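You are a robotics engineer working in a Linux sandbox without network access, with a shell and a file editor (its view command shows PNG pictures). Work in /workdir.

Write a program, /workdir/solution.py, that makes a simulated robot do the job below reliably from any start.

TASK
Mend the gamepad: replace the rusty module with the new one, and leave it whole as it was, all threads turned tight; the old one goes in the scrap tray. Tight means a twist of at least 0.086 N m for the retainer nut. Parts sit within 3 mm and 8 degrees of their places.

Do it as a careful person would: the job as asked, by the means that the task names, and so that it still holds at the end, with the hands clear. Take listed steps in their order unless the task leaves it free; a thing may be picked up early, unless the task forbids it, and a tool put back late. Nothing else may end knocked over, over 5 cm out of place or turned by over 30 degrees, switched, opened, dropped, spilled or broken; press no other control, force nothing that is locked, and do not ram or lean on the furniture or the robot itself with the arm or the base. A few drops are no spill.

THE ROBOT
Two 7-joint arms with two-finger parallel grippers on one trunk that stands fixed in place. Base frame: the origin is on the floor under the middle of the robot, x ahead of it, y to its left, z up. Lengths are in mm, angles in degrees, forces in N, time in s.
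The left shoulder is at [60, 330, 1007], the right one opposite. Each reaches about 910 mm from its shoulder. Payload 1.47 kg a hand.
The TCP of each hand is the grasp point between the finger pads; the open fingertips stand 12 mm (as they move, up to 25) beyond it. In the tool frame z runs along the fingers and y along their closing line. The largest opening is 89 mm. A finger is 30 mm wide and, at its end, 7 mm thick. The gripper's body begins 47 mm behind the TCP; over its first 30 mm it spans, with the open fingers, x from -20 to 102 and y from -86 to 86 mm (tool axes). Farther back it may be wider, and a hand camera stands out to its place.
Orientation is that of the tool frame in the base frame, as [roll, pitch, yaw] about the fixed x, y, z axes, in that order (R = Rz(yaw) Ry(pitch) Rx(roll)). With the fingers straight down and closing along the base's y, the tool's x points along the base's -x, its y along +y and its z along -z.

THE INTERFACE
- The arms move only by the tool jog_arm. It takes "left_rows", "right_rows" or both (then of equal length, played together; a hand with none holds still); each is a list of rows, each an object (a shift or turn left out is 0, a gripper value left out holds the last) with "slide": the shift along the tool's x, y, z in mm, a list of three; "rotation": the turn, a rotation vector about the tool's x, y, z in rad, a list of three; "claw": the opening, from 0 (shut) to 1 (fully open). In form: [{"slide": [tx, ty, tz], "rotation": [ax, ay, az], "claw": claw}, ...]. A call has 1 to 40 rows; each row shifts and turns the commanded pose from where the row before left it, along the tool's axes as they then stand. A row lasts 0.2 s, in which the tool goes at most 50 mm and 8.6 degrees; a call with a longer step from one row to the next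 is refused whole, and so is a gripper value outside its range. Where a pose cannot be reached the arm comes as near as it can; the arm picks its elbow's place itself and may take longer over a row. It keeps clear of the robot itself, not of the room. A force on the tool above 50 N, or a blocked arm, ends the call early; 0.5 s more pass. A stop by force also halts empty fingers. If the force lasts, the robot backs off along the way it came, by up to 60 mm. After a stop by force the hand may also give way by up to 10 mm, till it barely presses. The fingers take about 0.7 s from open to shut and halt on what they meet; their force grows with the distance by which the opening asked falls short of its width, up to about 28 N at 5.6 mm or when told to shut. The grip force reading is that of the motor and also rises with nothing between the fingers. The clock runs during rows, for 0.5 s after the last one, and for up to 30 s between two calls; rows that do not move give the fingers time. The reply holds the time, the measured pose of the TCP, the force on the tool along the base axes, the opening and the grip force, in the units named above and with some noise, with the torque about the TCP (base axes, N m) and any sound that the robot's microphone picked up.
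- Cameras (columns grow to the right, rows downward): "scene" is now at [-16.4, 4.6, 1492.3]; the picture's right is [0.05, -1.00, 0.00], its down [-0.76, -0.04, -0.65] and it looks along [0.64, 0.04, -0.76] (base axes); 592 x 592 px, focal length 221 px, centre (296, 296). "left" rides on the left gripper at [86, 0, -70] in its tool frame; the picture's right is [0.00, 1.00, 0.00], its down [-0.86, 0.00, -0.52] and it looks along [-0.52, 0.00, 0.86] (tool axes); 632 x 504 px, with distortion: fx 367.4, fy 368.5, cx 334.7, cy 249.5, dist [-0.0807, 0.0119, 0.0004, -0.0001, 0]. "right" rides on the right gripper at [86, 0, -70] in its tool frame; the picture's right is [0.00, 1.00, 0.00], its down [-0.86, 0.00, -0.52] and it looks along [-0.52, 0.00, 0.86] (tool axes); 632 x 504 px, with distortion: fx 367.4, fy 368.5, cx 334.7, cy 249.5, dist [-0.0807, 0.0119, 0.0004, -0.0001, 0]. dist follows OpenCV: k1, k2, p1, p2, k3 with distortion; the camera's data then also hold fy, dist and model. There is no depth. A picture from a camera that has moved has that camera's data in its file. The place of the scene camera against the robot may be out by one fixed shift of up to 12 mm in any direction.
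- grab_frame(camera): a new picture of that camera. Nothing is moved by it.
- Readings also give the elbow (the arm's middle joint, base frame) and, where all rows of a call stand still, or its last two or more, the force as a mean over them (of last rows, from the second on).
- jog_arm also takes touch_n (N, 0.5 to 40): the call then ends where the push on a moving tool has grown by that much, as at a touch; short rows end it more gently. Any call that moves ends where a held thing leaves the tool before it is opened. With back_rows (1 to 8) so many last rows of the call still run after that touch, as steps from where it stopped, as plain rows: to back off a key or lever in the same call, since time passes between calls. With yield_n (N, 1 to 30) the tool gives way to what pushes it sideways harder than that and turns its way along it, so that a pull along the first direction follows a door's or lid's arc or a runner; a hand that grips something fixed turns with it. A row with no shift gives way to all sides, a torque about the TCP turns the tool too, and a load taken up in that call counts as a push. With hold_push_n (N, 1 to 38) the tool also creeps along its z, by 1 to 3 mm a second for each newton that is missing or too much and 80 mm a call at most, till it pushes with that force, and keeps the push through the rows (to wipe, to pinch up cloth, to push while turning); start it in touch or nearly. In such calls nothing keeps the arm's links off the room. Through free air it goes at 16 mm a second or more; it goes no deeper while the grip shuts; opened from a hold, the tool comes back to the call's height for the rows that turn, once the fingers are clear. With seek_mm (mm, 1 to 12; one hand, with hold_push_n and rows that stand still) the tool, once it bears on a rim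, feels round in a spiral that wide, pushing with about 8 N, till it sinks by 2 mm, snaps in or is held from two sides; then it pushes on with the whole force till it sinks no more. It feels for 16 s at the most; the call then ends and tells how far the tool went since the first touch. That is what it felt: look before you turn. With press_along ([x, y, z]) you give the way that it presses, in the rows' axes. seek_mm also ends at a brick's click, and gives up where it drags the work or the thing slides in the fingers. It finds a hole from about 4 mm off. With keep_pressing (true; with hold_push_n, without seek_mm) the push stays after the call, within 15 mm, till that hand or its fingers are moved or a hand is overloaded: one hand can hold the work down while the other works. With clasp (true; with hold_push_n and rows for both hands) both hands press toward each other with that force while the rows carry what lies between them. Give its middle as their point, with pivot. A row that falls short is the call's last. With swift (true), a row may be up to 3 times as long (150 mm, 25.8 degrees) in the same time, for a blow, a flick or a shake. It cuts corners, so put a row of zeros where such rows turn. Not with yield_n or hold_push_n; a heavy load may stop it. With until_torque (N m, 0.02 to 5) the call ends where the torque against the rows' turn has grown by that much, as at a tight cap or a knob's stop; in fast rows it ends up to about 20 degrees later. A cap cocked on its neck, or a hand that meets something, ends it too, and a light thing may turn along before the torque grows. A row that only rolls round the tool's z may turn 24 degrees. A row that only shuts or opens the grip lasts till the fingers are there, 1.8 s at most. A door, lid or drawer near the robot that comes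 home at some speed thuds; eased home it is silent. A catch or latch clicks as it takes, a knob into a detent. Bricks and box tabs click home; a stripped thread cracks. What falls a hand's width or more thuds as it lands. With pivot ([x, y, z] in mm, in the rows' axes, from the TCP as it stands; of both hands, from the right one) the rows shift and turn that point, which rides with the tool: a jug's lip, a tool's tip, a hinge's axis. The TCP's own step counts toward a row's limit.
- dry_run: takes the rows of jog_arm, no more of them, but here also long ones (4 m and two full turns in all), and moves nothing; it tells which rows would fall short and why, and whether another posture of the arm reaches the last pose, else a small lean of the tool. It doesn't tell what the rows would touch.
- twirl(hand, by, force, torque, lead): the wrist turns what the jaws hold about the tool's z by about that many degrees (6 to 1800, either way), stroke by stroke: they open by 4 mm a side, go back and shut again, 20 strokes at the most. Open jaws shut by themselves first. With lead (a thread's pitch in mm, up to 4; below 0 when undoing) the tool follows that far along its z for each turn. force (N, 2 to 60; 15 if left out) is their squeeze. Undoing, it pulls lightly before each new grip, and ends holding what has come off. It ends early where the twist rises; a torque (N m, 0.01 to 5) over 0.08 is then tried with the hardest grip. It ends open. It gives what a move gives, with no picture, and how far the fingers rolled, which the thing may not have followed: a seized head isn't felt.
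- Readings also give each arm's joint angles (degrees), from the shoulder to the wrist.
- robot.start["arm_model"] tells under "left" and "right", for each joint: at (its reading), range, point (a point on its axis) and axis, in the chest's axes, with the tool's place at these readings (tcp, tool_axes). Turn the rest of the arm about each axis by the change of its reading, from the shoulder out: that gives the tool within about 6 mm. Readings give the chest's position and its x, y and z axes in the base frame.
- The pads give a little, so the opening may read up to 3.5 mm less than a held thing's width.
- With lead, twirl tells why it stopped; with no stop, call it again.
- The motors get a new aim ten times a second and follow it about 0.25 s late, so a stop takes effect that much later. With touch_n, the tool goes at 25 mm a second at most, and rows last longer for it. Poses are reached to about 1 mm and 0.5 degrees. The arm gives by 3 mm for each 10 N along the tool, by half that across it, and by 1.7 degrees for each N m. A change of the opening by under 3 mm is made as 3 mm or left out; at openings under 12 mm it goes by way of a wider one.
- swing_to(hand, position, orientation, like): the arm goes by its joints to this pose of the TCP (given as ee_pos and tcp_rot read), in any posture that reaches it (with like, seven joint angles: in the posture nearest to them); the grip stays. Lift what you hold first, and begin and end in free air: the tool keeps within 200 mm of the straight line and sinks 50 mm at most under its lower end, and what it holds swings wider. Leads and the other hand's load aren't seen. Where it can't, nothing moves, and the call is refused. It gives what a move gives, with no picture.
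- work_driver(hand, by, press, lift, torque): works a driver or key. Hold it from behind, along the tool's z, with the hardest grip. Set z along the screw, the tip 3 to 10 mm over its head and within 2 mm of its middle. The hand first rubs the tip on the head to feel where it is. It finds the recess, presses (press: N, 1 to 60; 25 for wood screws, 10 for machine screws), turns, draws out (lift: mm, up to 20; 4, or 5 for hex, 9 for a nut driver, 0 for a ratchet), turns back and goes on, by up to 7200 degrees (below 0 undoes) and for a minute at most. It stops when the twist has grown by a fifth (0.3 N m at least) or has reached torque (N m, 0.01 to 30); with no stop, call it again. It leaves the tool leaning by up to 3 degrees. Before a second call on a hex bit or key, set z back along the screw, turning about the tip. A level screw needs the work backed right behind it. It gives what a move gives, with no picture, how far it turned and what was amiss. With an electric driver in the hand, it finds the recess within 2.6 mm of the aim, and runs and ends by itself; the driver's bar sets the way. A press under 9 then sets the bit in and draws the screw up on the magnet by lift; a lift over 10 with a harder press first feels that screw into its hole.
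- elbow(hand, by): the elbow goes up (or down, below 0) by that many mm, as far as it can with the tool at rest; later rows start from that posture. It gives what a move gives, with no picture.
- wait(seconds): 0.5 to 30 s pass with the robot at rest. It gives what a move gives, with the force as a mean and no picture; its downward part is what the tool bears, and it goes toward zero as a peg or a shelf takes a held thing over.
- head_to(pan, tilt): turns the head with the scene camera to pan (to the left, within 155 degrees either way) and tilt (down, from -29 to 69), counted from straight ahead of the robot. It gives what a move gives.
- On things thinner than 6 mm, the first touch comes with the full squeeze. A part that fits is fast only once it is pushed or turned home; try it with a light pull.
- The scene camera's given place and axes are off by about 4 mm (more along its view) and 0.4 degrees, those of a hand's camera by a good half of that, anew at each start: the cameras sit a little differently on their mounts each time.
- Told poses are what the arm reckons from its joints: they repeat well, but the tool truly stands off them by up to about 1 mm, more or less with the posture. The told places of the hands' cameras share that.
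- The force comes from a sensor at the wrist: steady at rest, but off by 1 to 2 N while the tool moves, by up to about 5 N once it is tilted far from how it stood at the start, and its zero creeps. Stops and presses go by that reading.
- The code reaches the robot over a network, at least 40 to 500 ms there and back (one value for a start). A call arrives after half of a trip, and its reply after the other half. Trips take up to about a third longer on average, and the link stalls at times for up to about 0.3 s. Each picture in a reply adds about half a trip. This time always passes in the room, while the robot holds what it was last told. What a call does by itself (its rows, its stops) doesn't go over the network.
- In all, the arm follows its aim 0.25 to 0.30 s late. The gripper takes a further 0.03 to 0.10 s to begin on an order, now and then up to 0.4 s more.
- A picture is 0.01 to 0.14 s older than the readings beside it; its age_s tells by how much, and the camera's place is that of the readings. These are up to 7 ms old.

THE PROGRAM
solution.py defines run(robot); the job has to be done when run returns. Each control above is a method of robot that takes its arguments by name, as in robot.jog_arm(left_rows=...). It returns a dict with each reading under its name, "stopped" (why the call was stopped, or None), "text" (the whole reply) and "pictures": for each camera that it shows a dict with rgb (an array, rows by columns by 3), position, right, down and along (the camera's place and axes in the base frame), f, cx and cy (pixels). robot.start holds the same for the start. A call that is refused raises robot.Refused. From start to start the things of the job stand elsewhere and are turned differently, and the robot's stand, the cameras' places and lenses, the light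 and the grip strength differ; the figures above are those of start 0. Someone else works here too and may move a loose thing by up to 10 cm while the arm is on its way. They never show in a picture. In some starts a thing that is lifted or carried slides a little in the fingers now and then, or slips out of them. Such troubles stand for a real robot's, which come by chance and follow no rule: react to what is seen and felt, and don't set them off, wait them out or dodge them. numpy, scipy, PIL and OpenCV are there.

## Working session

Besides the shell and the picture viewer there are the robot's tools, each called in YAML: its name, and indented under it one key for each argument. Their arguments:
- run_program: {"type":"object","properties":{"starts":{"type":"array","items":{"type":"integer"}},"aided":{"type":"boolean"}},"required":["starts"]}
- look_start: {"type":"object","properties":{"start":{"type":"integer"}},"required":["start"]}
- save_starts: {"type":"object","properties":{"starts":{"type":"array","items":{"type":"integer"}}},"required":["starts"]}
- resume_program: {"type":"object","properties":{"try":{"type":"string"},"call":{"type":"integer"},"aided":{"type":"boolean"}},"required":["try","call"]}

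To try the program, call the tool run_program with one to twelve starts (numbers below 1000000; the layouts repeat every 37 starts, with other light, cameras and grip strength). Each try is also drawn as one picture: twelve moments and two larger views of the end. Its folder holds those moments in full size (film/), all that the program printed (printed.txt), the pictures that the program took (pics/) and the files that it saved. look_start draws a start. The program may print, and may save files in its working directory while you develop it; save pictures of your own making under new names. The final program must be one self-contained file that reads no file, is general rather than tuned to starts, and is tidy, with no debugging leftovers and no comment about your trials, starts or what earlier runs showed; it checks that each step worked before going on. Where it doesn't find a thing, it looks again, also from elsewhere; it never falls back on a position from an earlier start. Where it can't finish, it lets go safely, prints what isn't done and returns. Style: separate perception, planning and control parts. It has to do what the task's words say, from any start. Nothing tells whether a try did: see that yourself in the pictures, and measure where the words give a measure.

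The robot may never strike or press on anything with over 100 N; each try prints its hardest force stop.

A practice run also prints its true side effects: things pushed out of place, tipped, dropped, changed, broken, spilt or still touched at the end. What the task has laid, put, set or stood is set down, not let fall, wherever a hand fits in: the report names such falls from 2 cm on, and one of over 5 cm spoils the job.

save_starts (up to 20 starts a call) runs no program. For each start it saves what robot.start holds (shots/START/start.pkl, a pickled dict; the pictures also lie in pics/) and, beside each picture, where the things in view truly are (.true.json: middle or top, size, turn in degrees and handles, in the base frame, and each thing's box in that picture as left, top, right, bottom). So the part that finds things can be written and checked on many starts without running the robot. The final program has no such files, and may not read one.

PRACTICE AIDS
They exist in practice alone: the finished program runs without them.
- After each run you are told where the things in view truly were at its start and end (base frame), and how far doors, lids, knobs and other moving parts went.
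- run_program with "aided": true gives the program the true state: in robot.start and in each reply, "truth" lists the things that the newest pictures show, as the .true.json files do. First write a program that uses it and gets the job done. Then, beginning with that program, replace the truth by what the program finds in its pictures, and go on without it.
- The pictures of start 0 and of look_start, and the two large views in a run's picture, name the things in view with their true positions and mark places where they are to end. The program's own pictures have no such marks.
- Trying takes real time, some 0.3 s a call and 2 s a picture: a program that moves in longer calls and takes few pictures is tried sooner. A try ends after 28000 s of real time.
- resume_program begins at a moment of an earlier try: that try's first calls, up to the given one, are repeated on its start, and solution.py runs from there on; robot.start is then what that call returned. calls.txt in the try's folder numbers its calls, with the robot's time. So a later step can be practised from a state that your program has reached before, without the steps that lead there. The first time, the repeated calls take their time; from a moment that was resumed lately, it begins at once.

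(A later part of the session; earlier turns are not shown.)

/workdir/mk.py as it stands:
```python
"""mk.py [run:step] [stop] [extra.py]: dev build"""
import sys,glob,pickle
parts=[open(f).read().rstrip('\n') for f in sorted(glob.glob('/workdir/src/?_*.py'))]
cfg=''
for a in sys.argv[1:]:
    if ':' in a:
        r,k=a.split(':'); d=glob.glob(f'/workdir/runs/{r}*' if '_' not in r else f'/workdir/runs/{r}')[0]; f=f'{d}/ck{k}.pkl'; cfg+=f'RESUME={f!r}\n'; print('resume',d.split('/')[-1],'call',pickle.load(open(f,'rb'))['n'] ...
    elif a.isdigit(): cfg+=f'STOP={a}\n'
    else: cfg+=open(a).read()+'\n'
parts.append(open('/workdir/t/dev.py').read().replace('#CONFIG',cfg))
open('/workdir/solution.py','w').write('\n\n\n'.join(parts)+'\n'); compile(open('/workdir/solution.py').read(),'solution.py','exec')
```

```bash
cd /workdir && wc src/*.py t/dev.py mk.py && cat src/f_job.py
```

```text
   80   237  1878 src/a_head.py
  221  1585 11842 src/b_shapes.py
  355  2130 17779 src/c_see.py
  255  1685 13082 src/d_plan.py
  257  1133 11077 src/e_move.py
  244   986 10993 src/f_job.py
   47   253  3643 t/dev.py
   11    42   709 mk.py
 1470  8051 71003 total
# ======================================================================================
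# The job
# ======================================================================================

class Job(Hands):
    """The steps of the repair. Each checks its outcome and may be begun again after a mishap."""

    def survey(self):
        for arm in (self.holder, self.worker):
            arm.go(moved(arm.pose, max(0.0, 1110 - arm.height) * UP))
        self.holder.go(self.RESTS['left'], opening=0)
        scene, views = self.scene, [self.look_down(x, y) for x, y in self.STATIONS]
        scene.balance(views)
        scene.chart(views)
        for name in ('pad', 'tray', 'new module'):
            if not scene.search(views, name):
                raise Trouble(f'the {name} is nowhere in sight')
        scene.chart(views)

    def move_pad(self, pose):
        height = 14.0 if 'shell' in self.scene.fitted else -3.0

        def grips():
            space = Space(self.scene, ['pad'], margin=5)
            return [grip for grip in standing_grips('pad', height) if self.planner.suits(pose @ grip.pose, grip.opening, space)]

        self.pick('pad', grips)
        self.home = getattr(self, 'home', moved(self.scene.pose('pad'), (self.scene.top - self.scene.pose('pad')[2, 3]) * UP))
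        self.set_down(pose)

    def place_pad(self):
        self.move_pad(self.planner.work_pose(SEATS, ['new module']))

    def gauge(self):
        """Feel how high the bench is, and learn from the pad how the camera sits on the hand."""
        scene, worker = self.scene, self.worker
        x, y = carry(scene.pose('pad'), (0, -50, 0))[:2]
        goal = upright(x, y, scene.top + fingertip(0), yaw_of(scene.pose('pad')) + 270)
        self.travel(worker, moved(goal, 40 * UP), 0)
        if not worker.lower(goal, beyond=25, slow=10):
            raise Trouble('the bench was not felt')
        scene.level(worker.height - fingertip(0))
        x, y = carry(scene.pose('pad'), (0, 10, 0))[:2]
        stop, views = bearing(np.subtract((x, y), worker.shoulder[:2])), []
        for look, height in ((290, 140), (235, 230), (180, 140), (125, 140), (70, 230)):
            self.travel(worker, upright(x, y, scene.top + height, stop + look), WIDEST)
            views.append(self.look())
        scene.stage(views, 'pad')
        mount, pose, share = calibrate(views, scene.shape('pad'), scene.pose('pad'), scene.mount)
        if share < 0.5:
            raise Trouble('the views of the pad do not agree')
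        scene.mount, scene.loose['pad'] = mount, pose
        self.planner.claim_work(pose)
        self.planner.claim('shell', self.planner.parking('shell', grip_for('shell'), standing_grips('shell')))

    def park(self, next_grips=None, rest=np.eye(4)):
        name = self.load.name
        find = partial(self.planner.parking, name, self.load.grip, next_grips or standing_grips(name), rest)
        try:
            pose = find(self.holder.points)
        except Trouble:
            self.send_holder_home()
            pose = find()
        self.set_down(pose)
        self.planner.claim(name, pose)

    def stand_module(self):
        name = 'new module'
        for _ in range(5):
            if not self.scene.lies(name):
                return
            if self.planner.choose(name, tipping_grips(), self.worker.pose):
                self.pick(name, tipping_grips)
                self.park()
                self.locate(name)
            else:
                self.pick(name, low_grips)
                self.park(tipping_grips(), ON_ITS_SIDE)
        raise Trouble('the new module does not stand up')

    def loosened(self, seat, name):
        self.scene.loose[name] = self.scene.pose(seat)
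        del self.scene.fitted[seat]
        self.load = self.load._replace(name=name)

    def pull_off(self, seat, name):
        hold, grip = HOLDS[seat], grip_for(seat)
        if self.holding is not hold:
            self.bring_holder(hold)
            self.reach_for(seat, lambda: grip)
            self.bear_down(hold)
        self.take(seat, self.reach_for(seat, lambda: grip))
        over = self.worker.pose
        if not self.worker.pull(33):
            raise Trouble(f'the {name} did not come loose')
        self.loosened(seat, name)
        if seat == 'shell':
            self.let_pad_go()
            self.holder.shift(110 * heading(bearing(-self.holder.pose[:3, 2])))
        self.lift_off(over)

    def lift_off(self, over):
        self.worker.follow(self.worker.path([moved(over, (self.worker.height + 2 - over[2, 3]) * UP),
                                             moved(over, HOVER * UP)]), touch_n=6.0)
        if self.worker.stopped or self.worker.force[2] < -2.2:
            raise Trouble(f'the {self.load.name} is caught')
        self.follow_load()

    def take_off(self, name):
        self.pull_off(name, name)
        self.park()

    def unscrew(self):
        self.send_holder_home()
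        worker, usual = self.worker, grip_for('nut')
        grip = usual._replace(pose=flat(0, 0, 0, self.nut_look(-STROKE / 2)) @ upright(0, 0, 27.5, 0))
        self.take('nut', self.reach_for('nut', lambda: grip))
        worker.press(8)
        for _ in range(16):
            start, ease = worker.height, row(frame(-worker.strained @ worker.pose[:3, :3]))
            worker.play([{'claw': 0}, *rolling(-STROKE, -0.8 * STROKE / 360), ease, row(frame(-4 * UP)), {}])
            worker.strained = np.zeros(3)
            if worker.force[2] > -1.2 and worker.height > start + 2.5:
                break
            worker.play([row(frame(4 * UP)), {}, {'claw': grip.opening / WIDEST}, *rolling(STROKE)])
        else:
            raise Trouble('the nut does not come off')
        self.loosened('nut', 'nut')
        self.lift_off(worker.pose)
        self.park()

    def nut_look(self, roll):
        """The bearing, in the pad's axes, of a hand rolled so far from the middle of its range."""
        return bearing(self.worker.shoulder - self.scene.pose('nut')[:3, 3]) + roll - yaw_of(self.scene.pose('pad'))

    def lift_bar(self):
        self.take('bar', self.reach_for('bar', lambda: grip_for('bar')))
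        self.loosened('bar', 'bar')
        self.lift_off(self.worker.pose)
        self.park()

    def find_rust(self):
        self.travel(self.worker, moved(self.scene.pose('pad') @ SEATS['bar'] @ grip_for('bar').pose, 90 * UP), WIDEST)
        view = self.look()
        self.scene.track(view, 'pad')
        green = {}
        for seat in ('left module', 'right module'):
            lid = carry(self.scene.pose(seat), np.c_[disc(5.5), np.full(28, 14)])
            red, leaf, _ = np.median(view.sample(view.project(lid)), 0)
            green[seat] = leaf > red
        if sum(green.values()) != 1:
            raise Trouble('it is not clear which module is rusty')
        self.rusty = min(green, key=green.get)
        self.scene.fitted[self.rusty] = RUSTY_MODULE

    def scrap_module(self):
        self.pull_off(self.rusty, 'old module')
        self.send_holder_home()
        self.travel(self.worker, moved(self.planner.drop_point(self.load.grip) @ inverse(self.load.pose), 70 * UP))
        self.locate('tray')
        self.set_down(self.planner.drop_point(self.load.grip))

    def seat_goal(self, seat):
        """The hand's pose that has its load in the seat, turned most nearly as usual."""
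        place = self.scene.pose('pad') @ SEATS[seat]
        return min((place @ turn @ inverse(self.load.pose) for turn in turns(seat)),
                   key=lambda goal: apart(goal, place @ grip_for(seat).pose)[1])

    def check_load(self, view):
        name = self.load.name
        if self.scene.track(view, name):
            self.load = self.load._replace(pose=inverse(self.worker.pose) @ self.scene.pose(name))

    def offer(self, name, seat):
        """Bring a part over its seat and lower it till it bears; gives how far it still stands proud."""
        worker = self.worker
        self.pick(name, lambda: standing_grips(name))
        aside = self.scene.pose('pad')[:3, 1] * (90 if seat == 'shell' else 0)
        self.travel(worker, moved(self.seat_goal(seat), HOVER * UP + aside))
        view = self.look()
        self.check_load(view)
        self.scene.track(view, 'pad')
        goal = self.seat_goal(seat)
        entry = moved(goal, (ENTRIES[kind(seat)] + 2.5) * UP)
        worker.go(moved(goal, HOVER * UP), entry, stride=20.0)
        worker.settle(entry, 0.35)
        worker.lower(goal, beyond=4, slow=ENTRIES[kind(seat)] + 5)
        LOG('  proud', worker.height - goal[2, 3], (worker.pose - goal)[:2, 3])
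        return goal

    def seated(self, seat):
        name = self.load.name
        self.let_load_go()
        self.scene.fitted[seat] = self.scene.shape(name)
        del self.scene.loose[name]
        self.planner.claims.pop(name, None)

    def push_on(self, name, seat):
        worker = self.worker
        goal = self.offer(name, seat)
        worker.press(30, lambda: worker.heard)
        LOG('  pressed', worker.height - goal[2, 3])
        worker.relax()
        worker.shift(3 * UP)
        worker.shift(-3 * UP)
        self.seated(seat)
        worker.go(moved(worker.pose, HOVER * UP))
        self.locate('pad')

    def lay_bar(self):
        self.offer('bar', 'bar')
        self.seated('bar')
        self.worker.go(moved(self.worker.pose, HOVER * UP))
        self.locate('pad')

    def screw_on(self):
        worker = self.worker
        goal = self.offer('nut', 'nut')
        worker.grip(24)
        worker.follow(worker.path([frame(goal[:3, 3] + 1.5 * UP, (self.scene.pose('pad') @ upright(0, 0, 0, self.nut_look(STROKE / 2)))[:3, :3])]))
        for k in range(12):
            worker.grip(0)
            worker.shift(-3 * UP)
            worker.play(rolling(STROKE, 0.6), until_torque=0.05)
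            if worker.stopped:
                break
            worker.play([row(frame(-3.6 * UP)), {'claw': 24 / WIDEST}, *rolling(-STROKE)])
            if k % 2 == 0: self.look()
        worker.play([{}]*3)
        self.look()

    def steps(self):
        return [('find the things', self.survey), ('put the pad to hand', self.place_pad), ('gauge the bench', self.gauge),
                ('stand the new module up', self.stand_module),
                *[(f'take off the {name}', partial(self.take_off, name)) for name in ('left cap', 'right cap', 'cross', 'shell')],
                ('unscrew the nut', self.unscrew), ('lift off the bar', self.lift_bar),
                ('find the rusty module', self.find_rust), ('scrap the rusty module', self.scrap_module),
                ('fit the new module', lambda: self.push_on('new module', self.rusty)), ('lay the bar on', self.lay_bar),
                ('screw the nut on', self.screw_on),
                *[(f'fit the {name}', partial(self.push_on, name, name)) for name in ('shell', 'cross', 'left cap', 'right cap')]]


STROKE = 270.0
ENTRIES = {'module': 3.3, 'bar': 26, 'nut': 8, 'shell': 10, 'cross': 6, 'cap': 7.6}
```

```bash
cd /workdir && cat src/e_move.py
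```

```text
# ======================================================================================
# Control
# ======================================================================================

def row(step):
    return {'slide': step[:3, 3].tolist(), 'rotation': Rotation.from_matrix(step[:3, :3]).as_rotvec().tolist()}


class Arm:
    """One arm and its hand. Every move starts from the measured pose, so errors do not add up."""

    def __init__(self, robot, side, readings):
        self.robot, self.side, self.readings = robot, side, readings
        model = readings['arm_model'][side]
        self.shoulder = np.add(readings['chest position'], model['point'][0])
        self.sense = np.sign(np.dot(model['axis'][6], model['tool_axes'][2]))
        self.strained = np.zeros(3)

    def read(self, name):
        return np.array(self.readings[f'{self.side}_{name}'], float)

    @property
    def pose(self):
        return frame(self.read('ee_pos'), spin('xyz', self.read('tcp_rot')))

    @property
    def height(self):
        return self.read('ee_pos')[2]

    @property
    def width(self):
        return float(self.read('width'))

    @property
    def force(self):
        return self.read('wrist_force')

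    @property
    def points(self):
        return arm_points(self.pose, self.width, self.read('elbow'), self.shoulder)

    @property
    def stopped(self):
        return self.readings['stopped']

    @property
    def heard(self):
        return 'heard' in self.readings['text']

    def play(self, rows, **options):
        for first in range(0, len(rows), 40):
            self.readings.update(self.robot.jog_arm(**{f'{self.side}_rows': rows[first:first + 40]}, **options))
            if self.stopped:
                break

    def path(self, goals, stride=45.0, start=None):
        joint = self.sense * self.read('joint angles')[6]
        return path(self.pose if start is None else start, joint, self.shoulder, goals, stride)

    def follow(self, poses, opening=None, **options):
        rows = [row(inverse(a) @ b) for a, b in zip(poses, poses[1:])]
        if opening is not None:
            rows[0]['claw'] = min(1.0, opening / WIDEST)
        self.play(rows, **options)

    def go(self, *goals, opening=None, stride=45.0):
        """Move through free air."""
        self.follow(self.path(goals, stride), opening)
        miss, turn = apart(self.pose, goals[-1])
        if self.stopped or miss > 10 or turn > 4:
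            raise Trouble(f'the {self.side} hand did not get to its goal: {self.stopped or "out of reach"}')

    def shift(self, vector, stride=45.0, **options):
        self.follow(self.path([moved(self.pose, vector)], stride), **options)

    def settle(self, goal, within=0.6):
        for _ in range(4):
            miss = goal[:3, 3] - self.pose[:3, 3]
            if length(miss[:2]) < within and abs(miss[2]) < 0.8:
                break
            self.follow(self.path([goal]))

    def lower(self, goal, beyond=0.0, slow=3.0):
        """Go to the goal, the last part and so much beyond it gently; tells whether that touched."""
        near = moved(goal, slow * UP)
        poses = self.path([near])[:-1] if self.height > near[2, 3] else [self.pose]
        self.follow(poses + glide(poses[-1], moved(goal, -beyond * UP), 0, 1.6)[0], touch_n=4.0)
        return bool(self.stopped)

    def grip(self, opening):
        self.play([{'claw': min(1.0, opening / WIDEST)}])

    def strain(self, rise):
        """Aim so much higher or lower against what holds the tool, and aside so as to keep the force upright."""
        step = rise * UP + self.force * (0.35, 0.35, 0)
        self.strained = self.strained + step
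        self.shift(step, 4.0)

    def relax(self):
        self.shift(-self.strained, 5.0)
        self.strained = np.zeros(3)

    def press(self, force, until=lambda: False):
        """Press straight down with about this force, or till something has happened."""
        self.strained = np.zeros(3)
        for _ in range(9):
            if self.force[2] > force - 2 or (self.strained.any() and (self.stopped or until())):
                break
            self.strain(-min(6.0, 0.5 + 0.45 * (force - self.force[2])))

    def pull(self, limit):
        """Pull upwards, harder and harder, till what the hand holds comes loose."""
        start = self.height
        for step in (6, 4, 3, 3, 3, 3, 3, 3):
            self.strain(step)
            if self.stopped or self.heard or self.height > start + 4 or -self.force[2] > limit:
                break
        return not self.stopped and (self.heard or (self.height > start + 3 and -self.force[2] < 2))


def rolling(degrees, sink=0.0, rate=23.0):
    """Rows that roll the tool about its axis while it advances."""
    count = int(np.ceil(abs(degrees) / rate))
    return [row(flat(0, 0, sink / count, degrees / count))] * count


Load = namedtuple('Load', 'name pose grip')


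class Hands:
    """Looking, taking, carrying and setting down with the right hand, and holding with the left."""

    STATIONS = ((450, -200), (520, 60), (720, -10), (720, -280))
    RESTS = {'left': frame((390, 420, 1110), hand_axes(185, 0, -90)), 'right': upright(520, -460, 980, 200)}

    def __init__(self, robot):
        self.robot, self.readings = robot, dict(robot.start)
        self.worker, self.holder = Arm(robot, 'right', self.readings), Arm(robot, 'left', self.readings)
        self.scene = Scene()
        self.planner = Planner(self.scene, {arm.side: arm.shoulder for arm in (self.worker, self.holder)})
        self.load, self.holding = None, None

    def look(self):
        self.readings.update(self.robot.grab_frame(camera='right'))
        picture = self.readings.pop('pictures')['right']
        hands = [(hand_shape(round(self.worker.width), 8), self.worker.pose), (hand_shape(0), self.holder.pose)]
        self.follow_load()
        return View(picture, hands, self.scene.gain).mount(self.scene.mount)

    def look_down(self, x, y, height=1200.0):
        self.travel(self.worker, frame((x, y, height), hand_axes(0) @ spin('z', 90)) @ inverse(CAMERA),
                    None if self.load else WIDEST)
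        return self.look()

    def locate(self, name):
        """Find a thing at or near its known place, else anywhere; tells whether the hand stayed put."""
        view = self.look()
        if self.scene.track(view, name) or self.scene.search([view], name):
            return True
        print(f'The {name} is not where it was; looking for it.')
        self.let_pad_go()
        x, y = self.scene.pose(name)[:2, 3]
        for station in ((x, y, 1020), (x, y), *self.STATIONS):
            if self.scene.search([self.look_down(*station)], name):
                return False
        raise Trouble(f'the {name} is nowhere in sight')

    def follow_load(self):
        if self.load and self.load.name in self.scene.loose:
            self.scene.loose[self.load.name] = self.worker.pose @ self.load.pose

    def travel(self, arm, goal, opening=None):
        """Move a hand, with its load, over everything that is in the way."""
        other = self.holder if arm is self.worker else self.worker
        load = self.load if arm is self.worker else None
        cargo = carry(load.pose, self.scene.shape(load.name).points[::5]) if load else np.empty((0, 3))

        def swept(rise, fall):
            for pose in arm.path([fall], 15.0, rise):
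                yield np.vstack([arm_points(pose, max(arm.width, opening or 0), arm.shoulder), carry(pose, cargo)])

        space = Space(self.scene, [load.name] if load else [], other.points, margin=18, floor=14 if load else 54)
        stations = space.route(arm.pose, goal, swept)
        arm.go(*stations, opening=opening, stride=25.0 if load and load.name == 'pad' else 45.0)
        self.follow_load()

    def reach_for(self, name, choose):
        """Hover over a thing until it is seen right below; gives the grip that was chosen."""
        for _ in range(4):
            grip = choose()
            if grip is None:
                raise Trouble(f'no grip suits the {name}')
            goal = self.scene.pose(name) @ grip.pose
            self.travel(self.worker, moved(goal, HOVER * UP), grip.opening)
            stayed = self.locate('pad' if name in self.scene.fitted else name)
            miss, turn = apart(goal, self.scene.pose(name) @ grip.pose)
            if stayed and miss < 10 and turn < 10:
                return grip
        raise Trouble(f'the {name} does not stay put')

    def take(self, name, grip):
        worker, goal = self.worker, self.scene.pose(name) @ grip.pose
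        if worker.lower(goal, slow=0.0) and worker.height > goal[2, 3] + 2.5:
            raise Trouble(f'the hand met something on its way to the {name}')
        worker.settle(goal, 0.8)
        worker.grip(0)
        if abs(worker.width - grip.width) > 3.5:
            raise Trouble(f'the fingers missed the {name}')
        offset = carry(inverse(worker.pose), goal[:3, 3]) * (1, 0, 1)
        self.load = Load(name, moved(inverse(grip.pose), offset), grip)

    def pick(self, name, grips):
        self.take(name, self.reach_for(name, lambda: self.planner.choose(name, grips(), self.worker.pose)))
        self.worker.shift(12 * UP, 6.0)

    def let_load_go(self):
        self.follow_load()
        load, self.load = self.load, None
        self.worker.grip(load.grip.opening)

    def set_down(self, pose):
        """Stand the load at a pose on the bench, and draw the hand away."""
        name, goal = self.load.name, pose @ inverse(self.load.pose)
        self.travel(self.worker, moved(goal, 25 * UP))
        touched = self.worker.lower(goal, beyond=8)
        if not touched or self.worker.height > goal[2, 3] + 6:
            raise Trouble(f'the {name} did not come to rest on the bench')
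        self.let_load_go()
        self.scene.loose[name] = moved(pose, (self.scene.pose(name) - pose)[:3, 3] * (1, 1, 0))
        self.worker.go(moved(self.worker.pose, HOVER * UP))

    def bring_holder(self, hold):
        """Bring the left hand just over the place where it is to bear on the pad."""
        self.let_pad_go()
        self.travel(self.worker, self.RESTS['right'])
        self.travel(self.holder, moved(self.scene.pose('pad') @ hold, 18 * UP), 0)

    def bear_down(self, hold):
        goal = self.scene.pose('pad') @ hold
        self.holder.go(moved(goal, 7 * UP))
        self.holder.settle(moved(goal, 7 * UP))
        if not self.holder.lower(goal, beyond=6, slow=7) or abs(self.holder.height - goal[2, 3]) > 4:
            raise Trouble('the left hand did not find the pad')
        self.holding = hold
        self.holder.press(38)

    def let_pad_go(self):
        if self.holding is not None:
            self.holding = None
            self.holder.relax()
            self.holder.shift(18 * UP, 9.0)

    def send_holder_home(self):
        self.let_pad_go()
        if apart(self.holder.pose, self.RESTS['left'])[0] > 30:
            self.travel(self.worker, self.RESTS['right'])
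            self.travel(self.holder, self.RESTS['left'], 0)
```

```bash
cd /workdir && cat src/a_head.py src/b_shapes.py
```

```text
"""Mend the gamepad: swap its rusty stick module for the new one.

The right hand does the work and carries the camera that is used; the left hand holds the pad
down while parts are pulled off. The file has four parts: the shapes of the things, perception,
planning and control; the steps of the job follow at the end. Units are mm, degrees and N.
"""
from collections import namedtuple
from functools import cached_property, lru_cache, partial

import cv2
import numpy as np
from scipy import ndimage
from scipy.optimize import least_squares
from scipy.spatial.transform import Rotation

UP = np.array([0.0, 0.0, 1.0])


class Trouble(Exception):
    """A step did not work out."""


def spin(axis, degrees):
    return Rotation.from_euler(axis, degrees, degrees=True).as_matrix()


def frame(place=(0, 0, 0), axes=None):
    pose = np.eye(4)
    pose[:3, 3] = place
    if axes is not None:
        pose[:3, :3] = axes
    return pose


def flat(x, y, z, yaw=0.0):
    return frame((x, y, z), spin('z', yaw))


def moved(pose, shift):
    return frame(shift) @ pose


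def carry(pose, points):
    return np.asarray(points, float) @ pose[:3, :3].T + pose[:3, 3]


def inverse(pose):
    return np.linalg.inv(pose)


def bearing(vector):
    return np.degrees(np.arctan2(vector[1], vector[0]))


def heading(degrees):
    return np.array([np.cos(np.radians(degrees)), np.sin(np.radians(degrees)), 0.0])


def yaw_of(pose):
    return bearing(pose[:3, 0])


def wrap(degrees, period=360.0):
    return (degrees + period / 2) % period - period / 2


def length(vector):
    return float(np.linalg.norm(vector))


def unit(vector):
    return np.asarray(vector, float) / length(vector)


def apart(a, b):
    """Distance and angle between two poses."""
    turn = Rotation.from_matrix(a[:3, :3].T @ b[:3, :3]).magnitude()
    return length(a[:3, 3] - b[:3, 3]), np.degrees(turn)


# ======================================================================================
# Shapes: each thing is a set of convex solids, with its origin in the middle of its foot
# ======================================================================================

# Colour, and how far it swings with the light and towards white with glare.
PAINTS = {
    'wood': ((140, 100, 64), 0.25, 25), 'teal': ((35, 135, 120), 0.25, 25),
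    'black': ((38, 36, 36), 0.3, 10), 'cream': ((215, 205, 180), 0.12, 8),
    'grey': ((76, 77, 82), 0.25, 12), 'board': ((32, 95, 40), 0.25, 10),
    'steel': ((170, 168, 164), 0.25, 10), 'brass': ((195, 160, 50), 0.25, 10),
    'green': ((55, 175, 70), 0.25, 10), 'rust': ((135, 70, 38), 0.3, 10),
    'red': ((160, 18, 18), 0.25, 10), 'mirror': ((115, 90, 65), 0.5, 45),
    'unsure': ((0, 0, 0), 0, 0)}
PAINT = {name: number for number, name in enumerate(PAINTS)}


def box(half_x, half_y, x=0.0, y=0.0):
    return np.array([(1, 1), (-1, 1), (-1, -1), (1, -1)]) * (half_x, half_y) + (x, y)


def disc(radius, x=0.0, y=0.0):
    angles = np.linspace(0, 2 * np.pi, 28 if radius > 5 else 16, endpoint=False)
    return radius * np.c_[np.cos(angles), np.sin(angles)] + (x, y)


def prism(outline, low, high, side, ends=None, taper=1.0, pose=np.eye(4)):
    """A convex solid over an outline that runs anticlockwise."""
    middle = outline.mean(0)
    top = middle + (outline - middle) * taper
    ones = np.ones(len(outline))
    return (carry(pose, np.c_[outline, low * ones]), carry(pose, np.c_[top, high * ones]),
            PAINT[side], PAINT[ends or side])


def patch(outline, height, paint, pose=np.eye(4)):
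    return prism(outline, height - 0.1, height + 0.05, paint, pose=pose)


class Shape:
    """Convex solids, kept as bounding planes for ray casting and as points along their edges."""

    def __init__(self, solids, spacing=1.2):
        self.solids = solids
        self.corners = np.vstack([np.vstack(solid[:2]) for solid in solids])
        self.middle = (self.corners.min(0) + self.corners.max(0)) / 2
        self.radius = np.linalg.norm(self.corners - self.middle, axis=1).max()
        planes, paints, edges, self.firsts = [], [], [], []
        for low, high, side, ends in solids:
            count, first = len(low), len(planes)
            axis = unit(np.cross(low[1] - low[0], low[2] - low[1]))
            self.firsts.append(first)
            for i in range(count):
                j = (i + 1) % count
                normal = unit(np.cross(low[j] - low[i], high[i] - low[i]))
                planes.append((*normal, normal @ low[i]))
                edges += [(low[i], low[j], first + i, first + count),
                          (high[i], high[j], first + i, first + count + 1),
                          (low[j], high[j], first + i, first + j)]
            planes += [(*-axis, -axis @ low[0]), (*axis, axis @ high[0])]
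            paints += [side] * count + [ends] * 2
        self.planes, self.paints = np.array(planes), np.array(paints)
        self.owner = np.searchsorted(self.firsts, np.arange(len(planes)), 'right') - 1
        points, tangents, faces = [], [], []
        for start, end, *pair in edges:
            count = max(1, round(length(end - start) / spacing))
            points += [start + (end - start) * (k + 0.5) / count for k in range(count)]
            tangents += [unit(end - start)] * count
            faces += [pair] * count
        self.points, self.tangents, self.faces = map(np.array, (points, tangents, faces))

    def centre(self, paint):
        """The middle of the solids that bear this paint."""
        corners = np.vstack([np.vstack(solid[:2]) for solid in self.solids if PAINT[paint] in solid[2:]])
        return (corners.min(0) + corners.max(0)) / 2

    def cast(self, eye, rays):
        """Distance to, and paint of, what each unit ray meets first."""
        depth, paint = np.full(len(rays), np.inf), np.zeros(len(rays), int)
        offset = self.middle - eye
        near = np.flatnonzero(offset @ offset - (rays @ offset) ** 2 < self.radius ** 2)
        if len(near):
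            slope = self.planes[:, :3] @ rays[near].T
            slope[np.abs(slope) < 1e-9] = 1e-9
            reach = (self.planes[:, 3] - self.planes[:, :3] @ eye)[:, None] / slope
            entries = np.where(slope < 0, reach, -np.inf)
            enter = np.maximum.reduceat(entries, self.firsts)
            leave = np.minimum.reduceat(np.where(slope > 0, reach, np.inf), self.firsts)
            enter[(enter > leave) | (enter < 0)] = np.inf
            depth[near] = enter.min(0)
            met = self.owner[:, None] == enter.argmin(0)
            paint[near] = self.paints[np.where(met, entries, -np.inf).argmax(0)]
        return depth, paint

    def contour(self, eye):
        """Edge points where the outline or a change of paint may show from the eye."""
        facing = (self.planes[:, :3] @ eye > self.planes[:, 3])[self.faces]
        paints = self.paints[self.faces]
        shown = (facing[:, 0] != facing[:, 1]) | (facing[:, 0] & (paints[:, 0] != paints[:, 1]))
        return self.points[shown], self.tangents[shown]


# The gamepad's own axes: x to its right, y to its back, z up from the bench.
HALF_OUTLINE = np.array([
    (31, -11), (35, -11.5), (38, -13), (41, -16.5), (52.5, -37.3), (55.5, -41.6), (59, -44.1), (63, -45.5),
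    (67.5, -45.5), (72, -44.3), (75.7, -42.1), (79.4, -38.9), (82.3, -34.4), (83.4, -29), (82.5, -20),
    (75.9, 25.5), (74.9, 31), (73.2, 35.9), (70, 40.6), (65.8, 44.1), (61, 46.2), (55, 47)])


def casing(inset, low, high, side, ends):
    """The gamepad's outline, split into convex solids."""
    def mirrored(points):
        return points[::-1] * (-1, 1)

    ahead = np.gradient(HALF_OUTLINE, axis=0)
    half = HALF_OUTLINE - inset * ahead[:, ::-1] * (1, -1) / np.linalg.norm(ahead, axis=1, keepdims=True)
    pieces = [half[3:]] + [half[[k, k + 1, -1]] for k in range(3)]
    pieces += [mirrored(piece) for piece in pieces] + [np.vstack([half[[0, -1]], mirrored(half[[0, -1]])])]
    return [prism(piece, low, high, side, ends) for piece in pieces]


def module(metal, lid, mark, lying=False):
    """A stick module; its metal sides mirror the bench, but for the one that faces up when it lies."""
    sides = [frame(axes=spin('xz', (90, turn))) for turn in (0, 90, 180, 270)]
    return Shape([prism(box(10, 10), 0, 14, metal, lid), patch(disc(7.4), 14, mark),
                  *[patch(box(10, 7, 0, 7), 10, lid, side) for side in sides[3:] if lying],
                  *[patch(box(6, 3.5, 0, 7.5), 10.05, mark, side) for side in sides],
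                  prism(disc(2.5), 14, 38.5, 'black'), prism(disc(2.5), 38.5, 40, 'black', taper=0.5)], 0.8)


BODY = Shape([
    *casing(0.6, 2.9, 12.2, 'black', 'black'), prism(box(62, 22, 0, 17), 12.2, 14.4, 'unsure', 'board'),
    prism(box(30, 1, 0, 42), 12, 17, 'black'), prism(box(14, 1, 0, -6.5), 12, 17, 'black'),
    prism(box(12, 2.5, 45, 46), 4, 12, 'unsure'), prism(box(12, 2.5, -45, 46), 4, 12, 'unsure'),
    prism(disc(3.2, -55, 28), 14, 52, 'unsure'), prism(disc(3.6, 0, 9), 14, 40, 'unsure'),
    *[prism(box(9, 1.2, 0, 11.6), 14, 17.3, 'grey', pose=flat(x, 9, 0, turn))
      for x in (-30, 30) for turn in (0, 90, 180, 270)]])
SHELL = Shape([
    *casing(0, 0, 32, 'teal', 'teal'),
    *[prism(disc(3.9, 55 + x, 28 + y), 32, 33.5, 'cream') for x, y in ((9, 0), (-9, 0), (0, 9), (0, -9))],
    *[prism(box(3.75, 1.8, x, 33), 32, 32.75, 'black') for x in (-12, 12)],
    *[patch(disc(6, x, 9), 32, 'black') for x in (-30, 30)], patch(disc(3.5, -55, 28), 32, 'unsure')])
CAP = Shape([prism(disc(11), 0, 1.6, 'black'), prism(disc(5.5), 1.6, 11.4, 'black'),
             prism(disc(9.45), 11.4, 16.4, 'black')], 0.8)
CROSS = Shape([prism(box(11.3, 3.9), 0, 10, 'grey'), prism(box(3.9, 11.3), 0, 10, 'grey')], 0.8)
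NUT = Shape([prism(disc(8.5), 0, 10, 'brass'), patch(disc(2.6), 10, 'unsure')], 0.8)
BAR = Shape([prism(box(41, 9), 0, 4, 'unsure', 'steel'), *[patch(disc(3, x, 0), 4, 'unsure') for x in (-30, 0, 30)]])
SOUND_MODULE, RUSTY_MODULE = module('mirror', 'steel', 'green'), module('unsure', 'rust', 'rust')
LYING_MODULE = module('mirror', 'steel', 'green', lying=True)
TRAY = Shape([prism(box(54, 39), 0, 4, 'red'),
              *[prism(box(55, 2.5, 0, y), 0, 22, 'red') for y in (-37.5, 37.5)],
              *[prism(box(2.5, 40, x, 0), 0, 22, 'red') for x in (-52.5, 52.5)]], 2.5)

# For each thing: its shape, the paint that gives it away, and the turn after which it looks the same.
KINDS = {'pad': (BODY, 'teal', 360), 'tray': (TRAY, 'red', 180), 'shell': (SHELL, 'teal', 360),
         'cap': (CAP, 'black', 0), 'cross': (CROSS, 'grey', 90), 'nut': (NUT, 'brass', 0),
         'bar': (BAR, 'steel', 180), 'module': (SOUND_MODULE, 'green', 90)}
SEATS = {'left module': flat(-30, 9, 14), 'right module': flat(30, 9, 14), 'bar': flat(0, 9, 28),
         'nut': flat(0, 9, 32), 'shell': flat(0, 0, 14), 'cross': flat(-55, 28, 46.2),
         'left cap': flat(-30, 9, 46.4), 'right cap': flat(30, 9, 46.4)}
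ON_ITS_SIDE = frame((-7, 0, 10), spin('y', 90))


def kind(name):
    return name.split()[-1]


@lru_cache
def assembly(parts):
    """The gamepad with these (name, shape) parts in their seats, less what the shell hides."""
    solids = list(BODY.solids)
    for name, shape in parts:
        solids += [(carry(SEATS[name], low), carry(SEATS[name], high), *paints) for low, high, *paints in shape.solids]
    if 'shell' in dict(parts):
        solids = [solid for solid in solids if not 14 < solid[1][:, 2].max() < 45]
    return Shape(solids, 1.6)


def hand_boxes(opening):
    """The hand as boxes (pose in the tool frame, half sizes); the fingers come first."""
    def between(low, high):
        return frame(np.add(low, high) / 2), np.abs(np.subtract(high, low)) / 2

    half, tip = opening / 2, fingertip(opening)
    boxes = []
    for sign in (1, -1):
        boxes += [between((-15.5, sign * half, tip - 42), (15.5, sign * (half + 6.5), tip)),
                  between((-10, sign * half, tip - 42), (10, sign * (half + 13), tip - 8)),
                  between((-13, sign * max(half - 8, 0), -50), (13, sign * (half + 14), tip - 40)),
                  (frame((0, sign * (half + 28.5), tip - 56), spin('x', -sign * 33.7)), np.array([13, 26.5, 7]))]
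    return boxes + [between(*corners) for corners in (
        ((-25, -50, -80), (30, 50, -43)), ((-38, -50, -190), (38, 50, -80)), ((-58, -20, -120), (-33, 20, -82)),
        ((74, -13, -97), (110, 13, -65)), ((36, -5, -124), (80, 5, -88)), ((-45, -45, -290), (45, 45, -190)))]


def fingertip(opening):
    """How far the fingertips stand beyond the TCP."""
    return np.interp(opening, (0, 20, 40, 55, 70, 89), (24.9, 25.7, 24.6, 22.6, 19.2, 12.7))


@lru_cache
def hand_shape(opening, count=None):
    return Shape([prism(box(x, y), -z, z, 'unsure', pose=pose) for pose, (x, y, z) in hand_boxes(opening)[:count]], 50)


@lru_cache
def hand_points(opening):
    """Points all over the hand, closer together on the fingers."""
    clouds = []
    for pose, half in hand_boxes(opening):
        spacing = 10 if pose[2, 3] > -45 else 22
        grid = np.stack(np.meshgrid(*[np.linspace(-h, h, int(2 * h / spacing) + 2) for h in half]), -1).reshape(-1, 3)
        clouds.append(carry(pose, grid[(np.abs(grid) > half - 0.01).any(1)]))
    return np.vstack(clouds)


def arm_points(pose, opening, *joints):
    """Points over a hand at a pose, and over its links from the wrist through the given joints."""
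    ball = np.vstack([np.c_[disc(1) * np.sqrt(1 - z * z), np.full(16, z)] for z in (-0.95, -0.6, 0, 0.6, 0.95)])
    joints = [carry(pose, -247 * UP), *joints]
    links = [(np.linspace(a, b, 12)[:, None] + 55 * ball).reshape(-1, 3) for a, b in zip(joints, joints[1:])]
    return np.vstack([carry(pose, hand_points(round(opening))), *links])
```

```bash
cd /workdir && cat src/c_see.py
```

```text
# ======================================================================================
# Perception
# ======================================================================================

COLOURS = np.array([paint[0] for paint in PAINTS.values()], float)
SPREADS = [swing ** 2 * np.outer(colour, colour) + glare ** 2 + 60 * np.eye(3)
           for colour, swing, glare in PAINTS.values()]


def edge_filters():
    """For each pair of paints, the mix of colour channels that tells them apart best."""
    mixes, clear = np.zeros((len(COLOURS),) * 2 + (3,)), np.zeros((len(COLOURS),) * 2, bool)
    for a, b in np.ndindex(clear.shape):
        if a != b and PAINT['unsure'] not in (a, b):
            mix = np.linalg.solve(SPREADS[a] + SPREADS[b], COLOURS[a] - COLOURS[b])
            contrast = mix @ (COLOURS[a] - COLOURS[b])
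            mixes[a, b], clear[a, b] = mix / contrast, contrast > 3
    return mixes, clear


MIXES, CLEAR = edge_filters()


class View:
    """One picture with its camera; `hands` and `around` list (shape, pose) of what else it shows."""

    def __init__(self, picture, hands=(), gain=1.0):
        self.rgb = np.asarray(picture['rgb'], np.float32) * np.float32(gain)
        axes = np.c_[picture['right'], picture['down'], picture['along']]
        self.told = frame(picture['position'], Rotation.from_matrix(axes).as_matrix())
        self.pose = self.told
        self.lens = np.array([[picture['f'], 0, picture['cx']],
                              [0, picture.get('fy', picture['f']), picture['cy']], [0, 0, 1.0]])
        self.warp = np.array(picture.get('dist', np.zeros(5)), float)
        self.hands, self.around = list(hands), list(hands)

    def mount(self, error):
        """Apply the camera's mounting error: a shift and a turn in its own axes."""
        self.pose = self.told @ frame(error[:3], Rotation.from_rotvec(np.radians(error[3:])).as_matrix())
        return self

    @property
    def eye(self):
        return self.pose[:3, 3]

    def project(self, points):
        local = (np.asarray(points, float) - self.eye) @ self.pose[:3, :3]
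        x, y = (np.clip(local[..., k] / np.maximum(local[..., 2], 1e-3), -2, 2) for k in (0, 1))
        k1, k2, p1, p2, k3 = self.warp
        r = x * x + y * y
        gain = 1 + r * (k1 + r * (k2 + r * k3))
        bent = np.stack([x * gain + 2 * p1 * x * y + p2 * (r + 2 * x * x),
                         y * gain + 2 * p2 * x * y + p1 * (r + 2 * y * y)], -1)
        return bent * np.diag(self.lens)[:2] + self.lens[:2, 2]

    def rays(self, pixels):
        plane = cv2.undistortPoints(np.asarray(pixels, float).reshape(-1, 1, 2), self.lens, self.warp)
        rays = np.c_[plane.reshape(-1, 2), np.ones(len(plane))] @ self.pose[:3, :3].T
        return rays / np.linalg.norm(rays, axis=1, keepdims=True)

    def holds(self, pixels, margin=4):
        size = np.array(self.rgb.shape[1::-1])
        return ((pixels > margin) & (pixels < size - 1 - margin)).all(-1)

    def sample(self, pixels, image=None):
        grid = np.asarray(pixels, np.float32).reshape(len(pixels), -1, 2)
        values = cv2.remap(self.rgb if image is None else image, grid, None, cv2.INTER_LINEAR,
                           borderMode=cv2.BORDER_REPLICATE)
        return values.reshape(pixels.shape[:-1] + values.shape[2:])

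    def cast(self, things, rays):
        depth, paint = np.full(len(rays), np.inf), np.full(len(rays), PAINT['wood'])
        for shape, pose in things:
            own_depth, own_paint = shape.cast(carry(inverse(pose), self.eye), rays @ pose[:3, :3])
            nearer = own_depth < depth
            depth[nearer], paint[nearer] = own_depth[nearer], own_paint[nearer]
        return depth, paint

    def covered(self, things, margin):
        """Mask of the pixels that the things cover, grown by a margin."""
        mask = np.zeros(self.rgb.shape[:2], np.uint8)
        for shape, pose in things:
            for low, high, _, _ in shape.solids:
                points = carry(pose, np.vstack([low, high]))
                if ((points - self.eye) @ self.pose[:3, 2] > 5).all():
                    cv2.fillConvexPoly(mask, cv2.convexHull(self.project(points).round().astype(np.int32)), 1)
        return cv2.dilate(mask, np.ones((2 * margin + 1,) * 2, np.uint8)) > 0

    def on_level(self, pixels, height):
        rays = self.rays(pixels)
        return self.eye + rays * (height - self.eye[2]) / np.minimum(rays[:, 2:], -0.05)

    def surfaces(self):
        """Masks of bare wood and of paper; the carpet is told from wood by its pile."""
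        red, green, blue = np.log(cv2.GaussianBlur(self.rgb, (0, 0), 1.5) + 5).transpose(2, 0, 1)
        shade = np.log(self.rgb.mean(2) + 5)
        ripple = np.abs(cv2.GaussianBlur(shade, (0, 0), 1.3) - cv2.GaussianBlur(shade, (0, 0), 3))
        smooth = cv2.medianBlur(np.clip(ripple * 4000, 0, 255).astype(np.uint8), 15) < 65
        plain = smooth & (np.abs(red - 2 * green + blue) < 0.22)
        return plain & (red - blue > 0.38) & (red > np.log(55)), (red - blue < 0.25) & (green > np.log(90))

    @cached_property
    def paints(self):
        """The likeliest paint of each pixel."""
        names = [PAINT[name] for name in ('wood', 'teal', 'black', 'grey', 'board', 'steel', 'brass', 'green', 'red')]
        rgb = cv2.GaussianBlur(self.rgb, (0, 0), 0.8)
        costs = [(((rgb - COLOURS[k]) @ np.linalg.inv(SPREADS[k])) * (rgb - COLOURS[k])).sum(2)
                 + np.linalg.slogdet(SPREADS[k])[1] for k in names]
        return np.take(names, np.argmin(costs, 0))


class Edges:
    """The edges that a shape at a pose should show in a view, and where they are really seen."""

    def __init__(self, view, shape, pose, most=900):
        self.view = view
        points, tangents = shape.contour(carry(inverse(pose), view.eye))
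        points, tangents = points[::1 + len(points) // most], tangents[::1 + len(points) // most]
        pixels = view.project(carry(pose, points))
        along = view.project(carry(pose, points + 0.2 * tangents)) - pixels
        normals = along[:, ::-1] * (1, -1) / (np.linalg.norm(along, axis=1, keepdims=True) + 1e-9)
        probes = pixels[:, None] + np.array([-2.2, -0.3, 0.3, 2.2])[:, None] * normals[:, None]
        depth, paint = view.cast(view.around + [(shape, pose)], view.rays(probes))
        depth, paint = depth.reshape(-1, 4), paint.reshape(-1, 4)
        own = np.linalg.norm(carry(pose, points) - view.eye, axis=1)
        keep = (view.holds(pixels) & CLEAR[paint[:, 2], paint[:, 1]]
                & (paint[:, 0] == paint[:, 1]) & (paint[:, 2] == paint[:, 3])
                & (depth[:, 1:3].max(1) > own - 0.6))
        self.points, self.normals = points[keep], normals[keep]
        self.mixes = MIXES[paint[keep, 2], paint[keep, 1]]

    def __len__(self):
        return len(self.points)

    def scores(self, pose, shifts, gap):
        """How well the picture shows these edges with the shape shifted by each of the shifts."""
        pixels = self.view.project(carry(pose, self.points) + shifts[:, None])
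        step = self.view.sample(pixels + gap * self.normals) - self.view.sample(pixels - gap * self.normals)
        return (np.clip((step * self.mixes).sum(-1), -0.3, 0.8) * self.view.holds(pixels)).mean(1)

    def seek(self, pose, reach):
        """Look along each normal, `reach` pixels either way, for the best edge."""
        pixels = self.view.project(carry(pose, self.points))
        offsets = np.arange(-reach - 3, reach + 3.01, 0.5)
        profile = self.view.sample(pixels[:, None] + offsets[:, None] * self.normals[:, None])
        slope = ndimage.gaussian_filter1d((profile * self.mixes[:, None]).sum(-1), 1.8, order=1) * 2
        peak = (slope[:, 1:-1] >= slope[:, :-2]) & (slope[:, 1:-1] > slope[:, 2:])
        merit = peak * np.minimum(slope[:, 1:-1], 0.25) * np.exp(-(offsets[1:-1] / reach) ** 2)
        best, rows = merit.argmax(1) + 1, np.arange(len(pixels))
        before, at, after = (slope[rows, best + k] for k in (-1, 0, 1))
        fine = np.clip(0.25 * (before - after) / np.minimum(before - 2 * at + after, -1e-6), -0.5, 0.5)
        self.found = pixels + (offsets[best] + fine)[:, None] * self.normals
        self.weights = np.clip((at - 0.04) / 0.08, 0, 1) * peak[rows, best - 1]

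    def misses(self, pose):
        return ((self.view.project(carry(pose, self.points)) - self.found) * self.normals).sum(1)

    def agreeing(self, pose):
        return (np.abs(self.misses(pose)) < 1.0) & (self.weights > 0.3)


def nudged(pose, change):
    """The pose shifted by x, y, turned about the upright, then raised and tipped, as far as given."""
    x, y, yaw, z, roll, pitch = np.r_[change, np.zeros(6 - len(change))]
    turn = Rotation.from_rotvec(np.radians([roll, pitch, yaw])).as_matrix()
    return frame(pose[:3, 3] + (x, y, z), turn @ pose[:3, :3])


def refine(views, shape, pose, freedoms=3, reaches=(5, 3, 2)):
    """Fit a shape's edges in the views; gives the pose and the share of its edges that were seen."""
    for reach in reaches:
        sets = [edges for edges in (Edges(view, shape, pose) for view in views) if len(edges)]
        if sum(map(len, sets)) < 12:
            return pose, 0.0
        for edges in sets:
            edges.seek(pose, reach)

        def misses(change):
            trial = nudged(pose, change)
            return np.concatenate([edges.misses(trial) * edges.weights for edges in sets] + [0.05 * change])

        pose = nudged(pose, least_squares(misses, np.zeros(freedoms), loss='cauchy', f_scale=reach / 4).x)
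    return pose, float(np.concatenate([edges.agreeing(pose) for edges in sets]).mean())


def sweep(view, shape, pose, span, step):
    """The best-matching pose on a level grid round a guess, with its score."""
    edges = Edges(view, shape, pose, 350)
    if len(edges) < 12:
        return pose, 0.0
    ticks = np.arange(-np.ceil(span / step), np.ceil(span / step) + 1) * step
    shifts = np.array([(x, y, 0) for x in ticks for y in ticks])
    scores = edges.scores(pose, shifts, max(2.0, 0.7 * step * view.lens[0, 0] / length(pose[:3, 3] - view.eye)))
    return moved(pose, shifts[scores.argmax()]), scores.max()


def candidates(view, shape, rest, paint, symmetry, allowed):
    """Fits (merit, pose, share) of the shape, resting as in `rest`, where the view shows its paint."""
    centre = carry(rest, shape.centre(paint))
    size = view.lens[0, 0] * shape.radius / (view.eye[2] - centre[2])
    mask = (view.paints == PAINT[paint]) & ~view.covered(view.around, 2)
    _, _, stats, pixels = cv2.connectedComponentsWithStats(mask.astype(np.uint8))
    areas, places = stats[:, cv2.CC_STAT_AREA] / size ** 2, view.on_level(np.nan_to_num(pixels), centre[2])
    likely = (areas > (0.02 if paint == 'green' else 0.15)) & (areas < 5) & allowed[cells(places)]
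    step = np.clip(shape.radius / 16, 1.5, 5)
    turns = np.arange(0, symmetry or 1, min(15, 700 / shape.radius))
    for blob in [k for k in np.argsort(-areas) if k and likely[k]][:3]:
        pose, score = max((sweep(view, shape, flat(*places[blob], turn) @ moved(rest, -centre), 7 * step, step)
                           for turn in turns), key=lambda found: found[1])
        if score > 0.2:
            pose, share = refine([view], shape, pose, reaches=(8, 5, 3, 2))
            yield score + share, pose, share


def calibrate(views, shape, pose, mount):
    """Fit the camera's mounting error together with the pose of a shape seen from several sides."""
    for reach in (12, 8, 5, 3, 2):
        sets = [Edges(view.mount(mount), shape, pose, 600) for view in views]
        for edges in sets:
            edges.seek(pose, reach)

        def misses(guess):
            trial = nudged(pose, guess[6:])
            for view in views:
                view.mount(guess[:6])
            return np.concatenate([edges.misses(trial) * edges.weights for edges in sets] + [0.3 * guess[:6]])

        best = least_squares(misses, np.r_[mount, 0, 0, 0], loss='cauchy', f_scale=reach / 4).x
        mount, pose = best[:6], nudged(pose, best[6:])
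    for view in views:
        view.mount(mount)
    return mount, pose, min(edges.agreeing(pose).mean() for edges in sets)


CELL, CORNER, CELLS = 4.0, np.array([100.0, -700.0]), (260, 320)
TALL = 280.0


def cells(points):
    """Indices into the maps of the bench."""
    index = np.clip(((points[..., :2] - CORNER) / CELL + 0.5).astype(int), 0, np.subtract(CELLS, 1))
    return index[..., 0], index[..., 1]


def filled(mask):
    points = cv2.convexHull(cv2.findNonZero(mask.astype(np.uint8)))
    return cv2.fillConvexPoly(np.zeros(mask.shape, np.uint8), points, 1) > 0


def grown(image, radius):
    size = 2 * int(round(radius / CELL)) + 1
    return cv2.dilate(image.astype(np.float32), cv2.getStructuringElement(cv2.MORPH_ELLIPSE, (size, size)))


def map_bench(views, top, things=()):
    """Maps of the bench: its extent, where it is bare, and the height of the leaflets on it."""
    places = np.dstack([np.indices(CELLS).transpose(1, 2, 0) * CELL + CORNER, np.full(CELLS, top)])
    seen, wood, paper = np.zeros((3,) + CELLS)
    for view in views:
        pixels = view.project(places)
        layers = view.sample(pixels, np.dstack([*view.surfaces(), view.covered(view.around, 10)]).astype(np.float32))
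        shown = view.holds(pixels) & (layers[..., 2] < 0.5)
        seen, wood, paper = seen + shown, wood + shown * layers[..., 0], paper + shown * layers[..., 1]
    labels, _ = ndimage.label(ndimage.binary_opening(wood > 0.4 * seen, iterations=3))
    if not labels.any():
        raise Trouble('no bench is in sight')
    extent = labels == 1 + np.bincount(labels.ravel())[1:].argmax()
    for shape, pose in things:
        extent[cells(carry(pose, shape.corners))] = True
    extent = filled(extent)
    bare = extent & ~ndimage.binary_opening((seen > 0) & (wood < 0.5), iterations=1)
    labels, _ = ndimage.label(ndimage.binary_opening(paper > 0.6 * seen, iterations=1) & ~extent)
    beside = np.isin(labels, np.setdiff1d(labels[grown(extent, 30) > 0], 0))
    labels, count = ndimage.label(grown(beside, 20))
    tall = np.zeros(CELLS, bool)
    for label in range(1, count + 1):
        if (beside & (labels == label)).sum() * CELL ** 2 > 3000:
            tall |= filled(beside & (labels == label))
    return extent, bare, np.minimum(TALL, 4 * CELL * ndimage.distance_transform_edt(tall & ~extent))


class Scene:
    """What is believed about the things on the bench, kept up to date from the views."""

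    def __init__(self):
        self.top, self.mount, self.gain = 740.0, np.zeros(6), np.ones(3, np.float32)
        self.extent, self.bare, self.heights = np.ones(CELLS, bool), np.ones(CELLS, bool), np.zeros(CELLS)
        self.fitted = {name: KINDS[kind(name)][0] for name in SEATS}
        self.loose = {}

    def shape(self, name):
        if name == 'pad':
            return assembly(tuple(self.fitted.items()))
        if name == 'new module' and self.lies(name):
            return LYING_MODULE
        return RUSTY_MODULE if name == 'old module' else KINDS[kind(name)][0]

    def pose(self, name):
        return self.loose['pad'] @ SEATS[name] if name in self.fitted else self.loose[name]

    def lies(self, name):
        return name in self.loose and self.loose[name][2, 2] < 0.7

    def things(self, *but):
        return [(self.shape(name), pose) for name, pose in self.loose.items() if name not in but]

    def stage(self, views, *but):
        for view in views:
            view.around = view.hands + self.things(*but)

    def balance(self, views):
        """Take the colour cast and the brightness from the wood of the bench."""
        wood = np.vstack([view.rgb[view.surfaces()[0]] for view in views])
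        if len(wood):
            change = (COLOURS[PAINT['wood']] / np.median(wood, 0)).astype(np.float32)
            self.gain = self.gain * change
            for view in views:
                view.rgb *= change

    def chart(self, views):
        self.stage(views)
        self.extent, self.bare, self.heights = map_bench(views, self.top, self.things())

    def level(self, top):
        self.loose = {name: moved(pose, (top - self.top) * UP) for name, pose in self.loose.items()}
        self.top = top

    def track(self, view, name):
        """Update a thing that is at or near its known place; tells whether the view shows it there."""
        self.stage([view], name)
        shape, known = self.shape(name), self.loose[name]
        freedoms = 3 if self.mount.any() else 4
        pose, share = refine([view], shape, known, freedoms)
        if share < 0.7 or apart(pose, known)[0] > 1.5:
            other = refine([view], shape, sweep(view, shape, known, 14, 1.5)[0], freedoms, (8, 5, 3, 2))
            pose, share = max((pose, share), other, key=lambda found: found[1])
        return self.accept(name, moved(pose, (known - pose)[2, 3] * UP), share)

    def search(self, views, name):
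        """Look for a thing anywhere on the bench in the views."""
        self.stage(views, name)
        shape, paint, symmetry = KINDS[kind(name)]
        rests = [(self.shape(name) if name == 'pad' else shape, np.eye(4), symmetry)]
        if kind(name) == 'module':
            rests.append((LYING_MODULE, ON_ITS_SIDE, 360))
        allowed = (grown(self.extent, 40) > 0) & (self.heights < 60)
        found = [fit for shape, rest, symmetry in rests for view in views
                 for fit in candidates(view, shape, moved(rest, self.top * UP), paint, symmetry, allowed)]
        return bool(found) and self.accept(name, *max(found, key=lambda fit: fit[0])[1:])

    def accept(self, name, pose, share):
        if share > (0.3 if name == 'tray' else 0.45):
            self.loose[name] = pose
            return True
        return False
```

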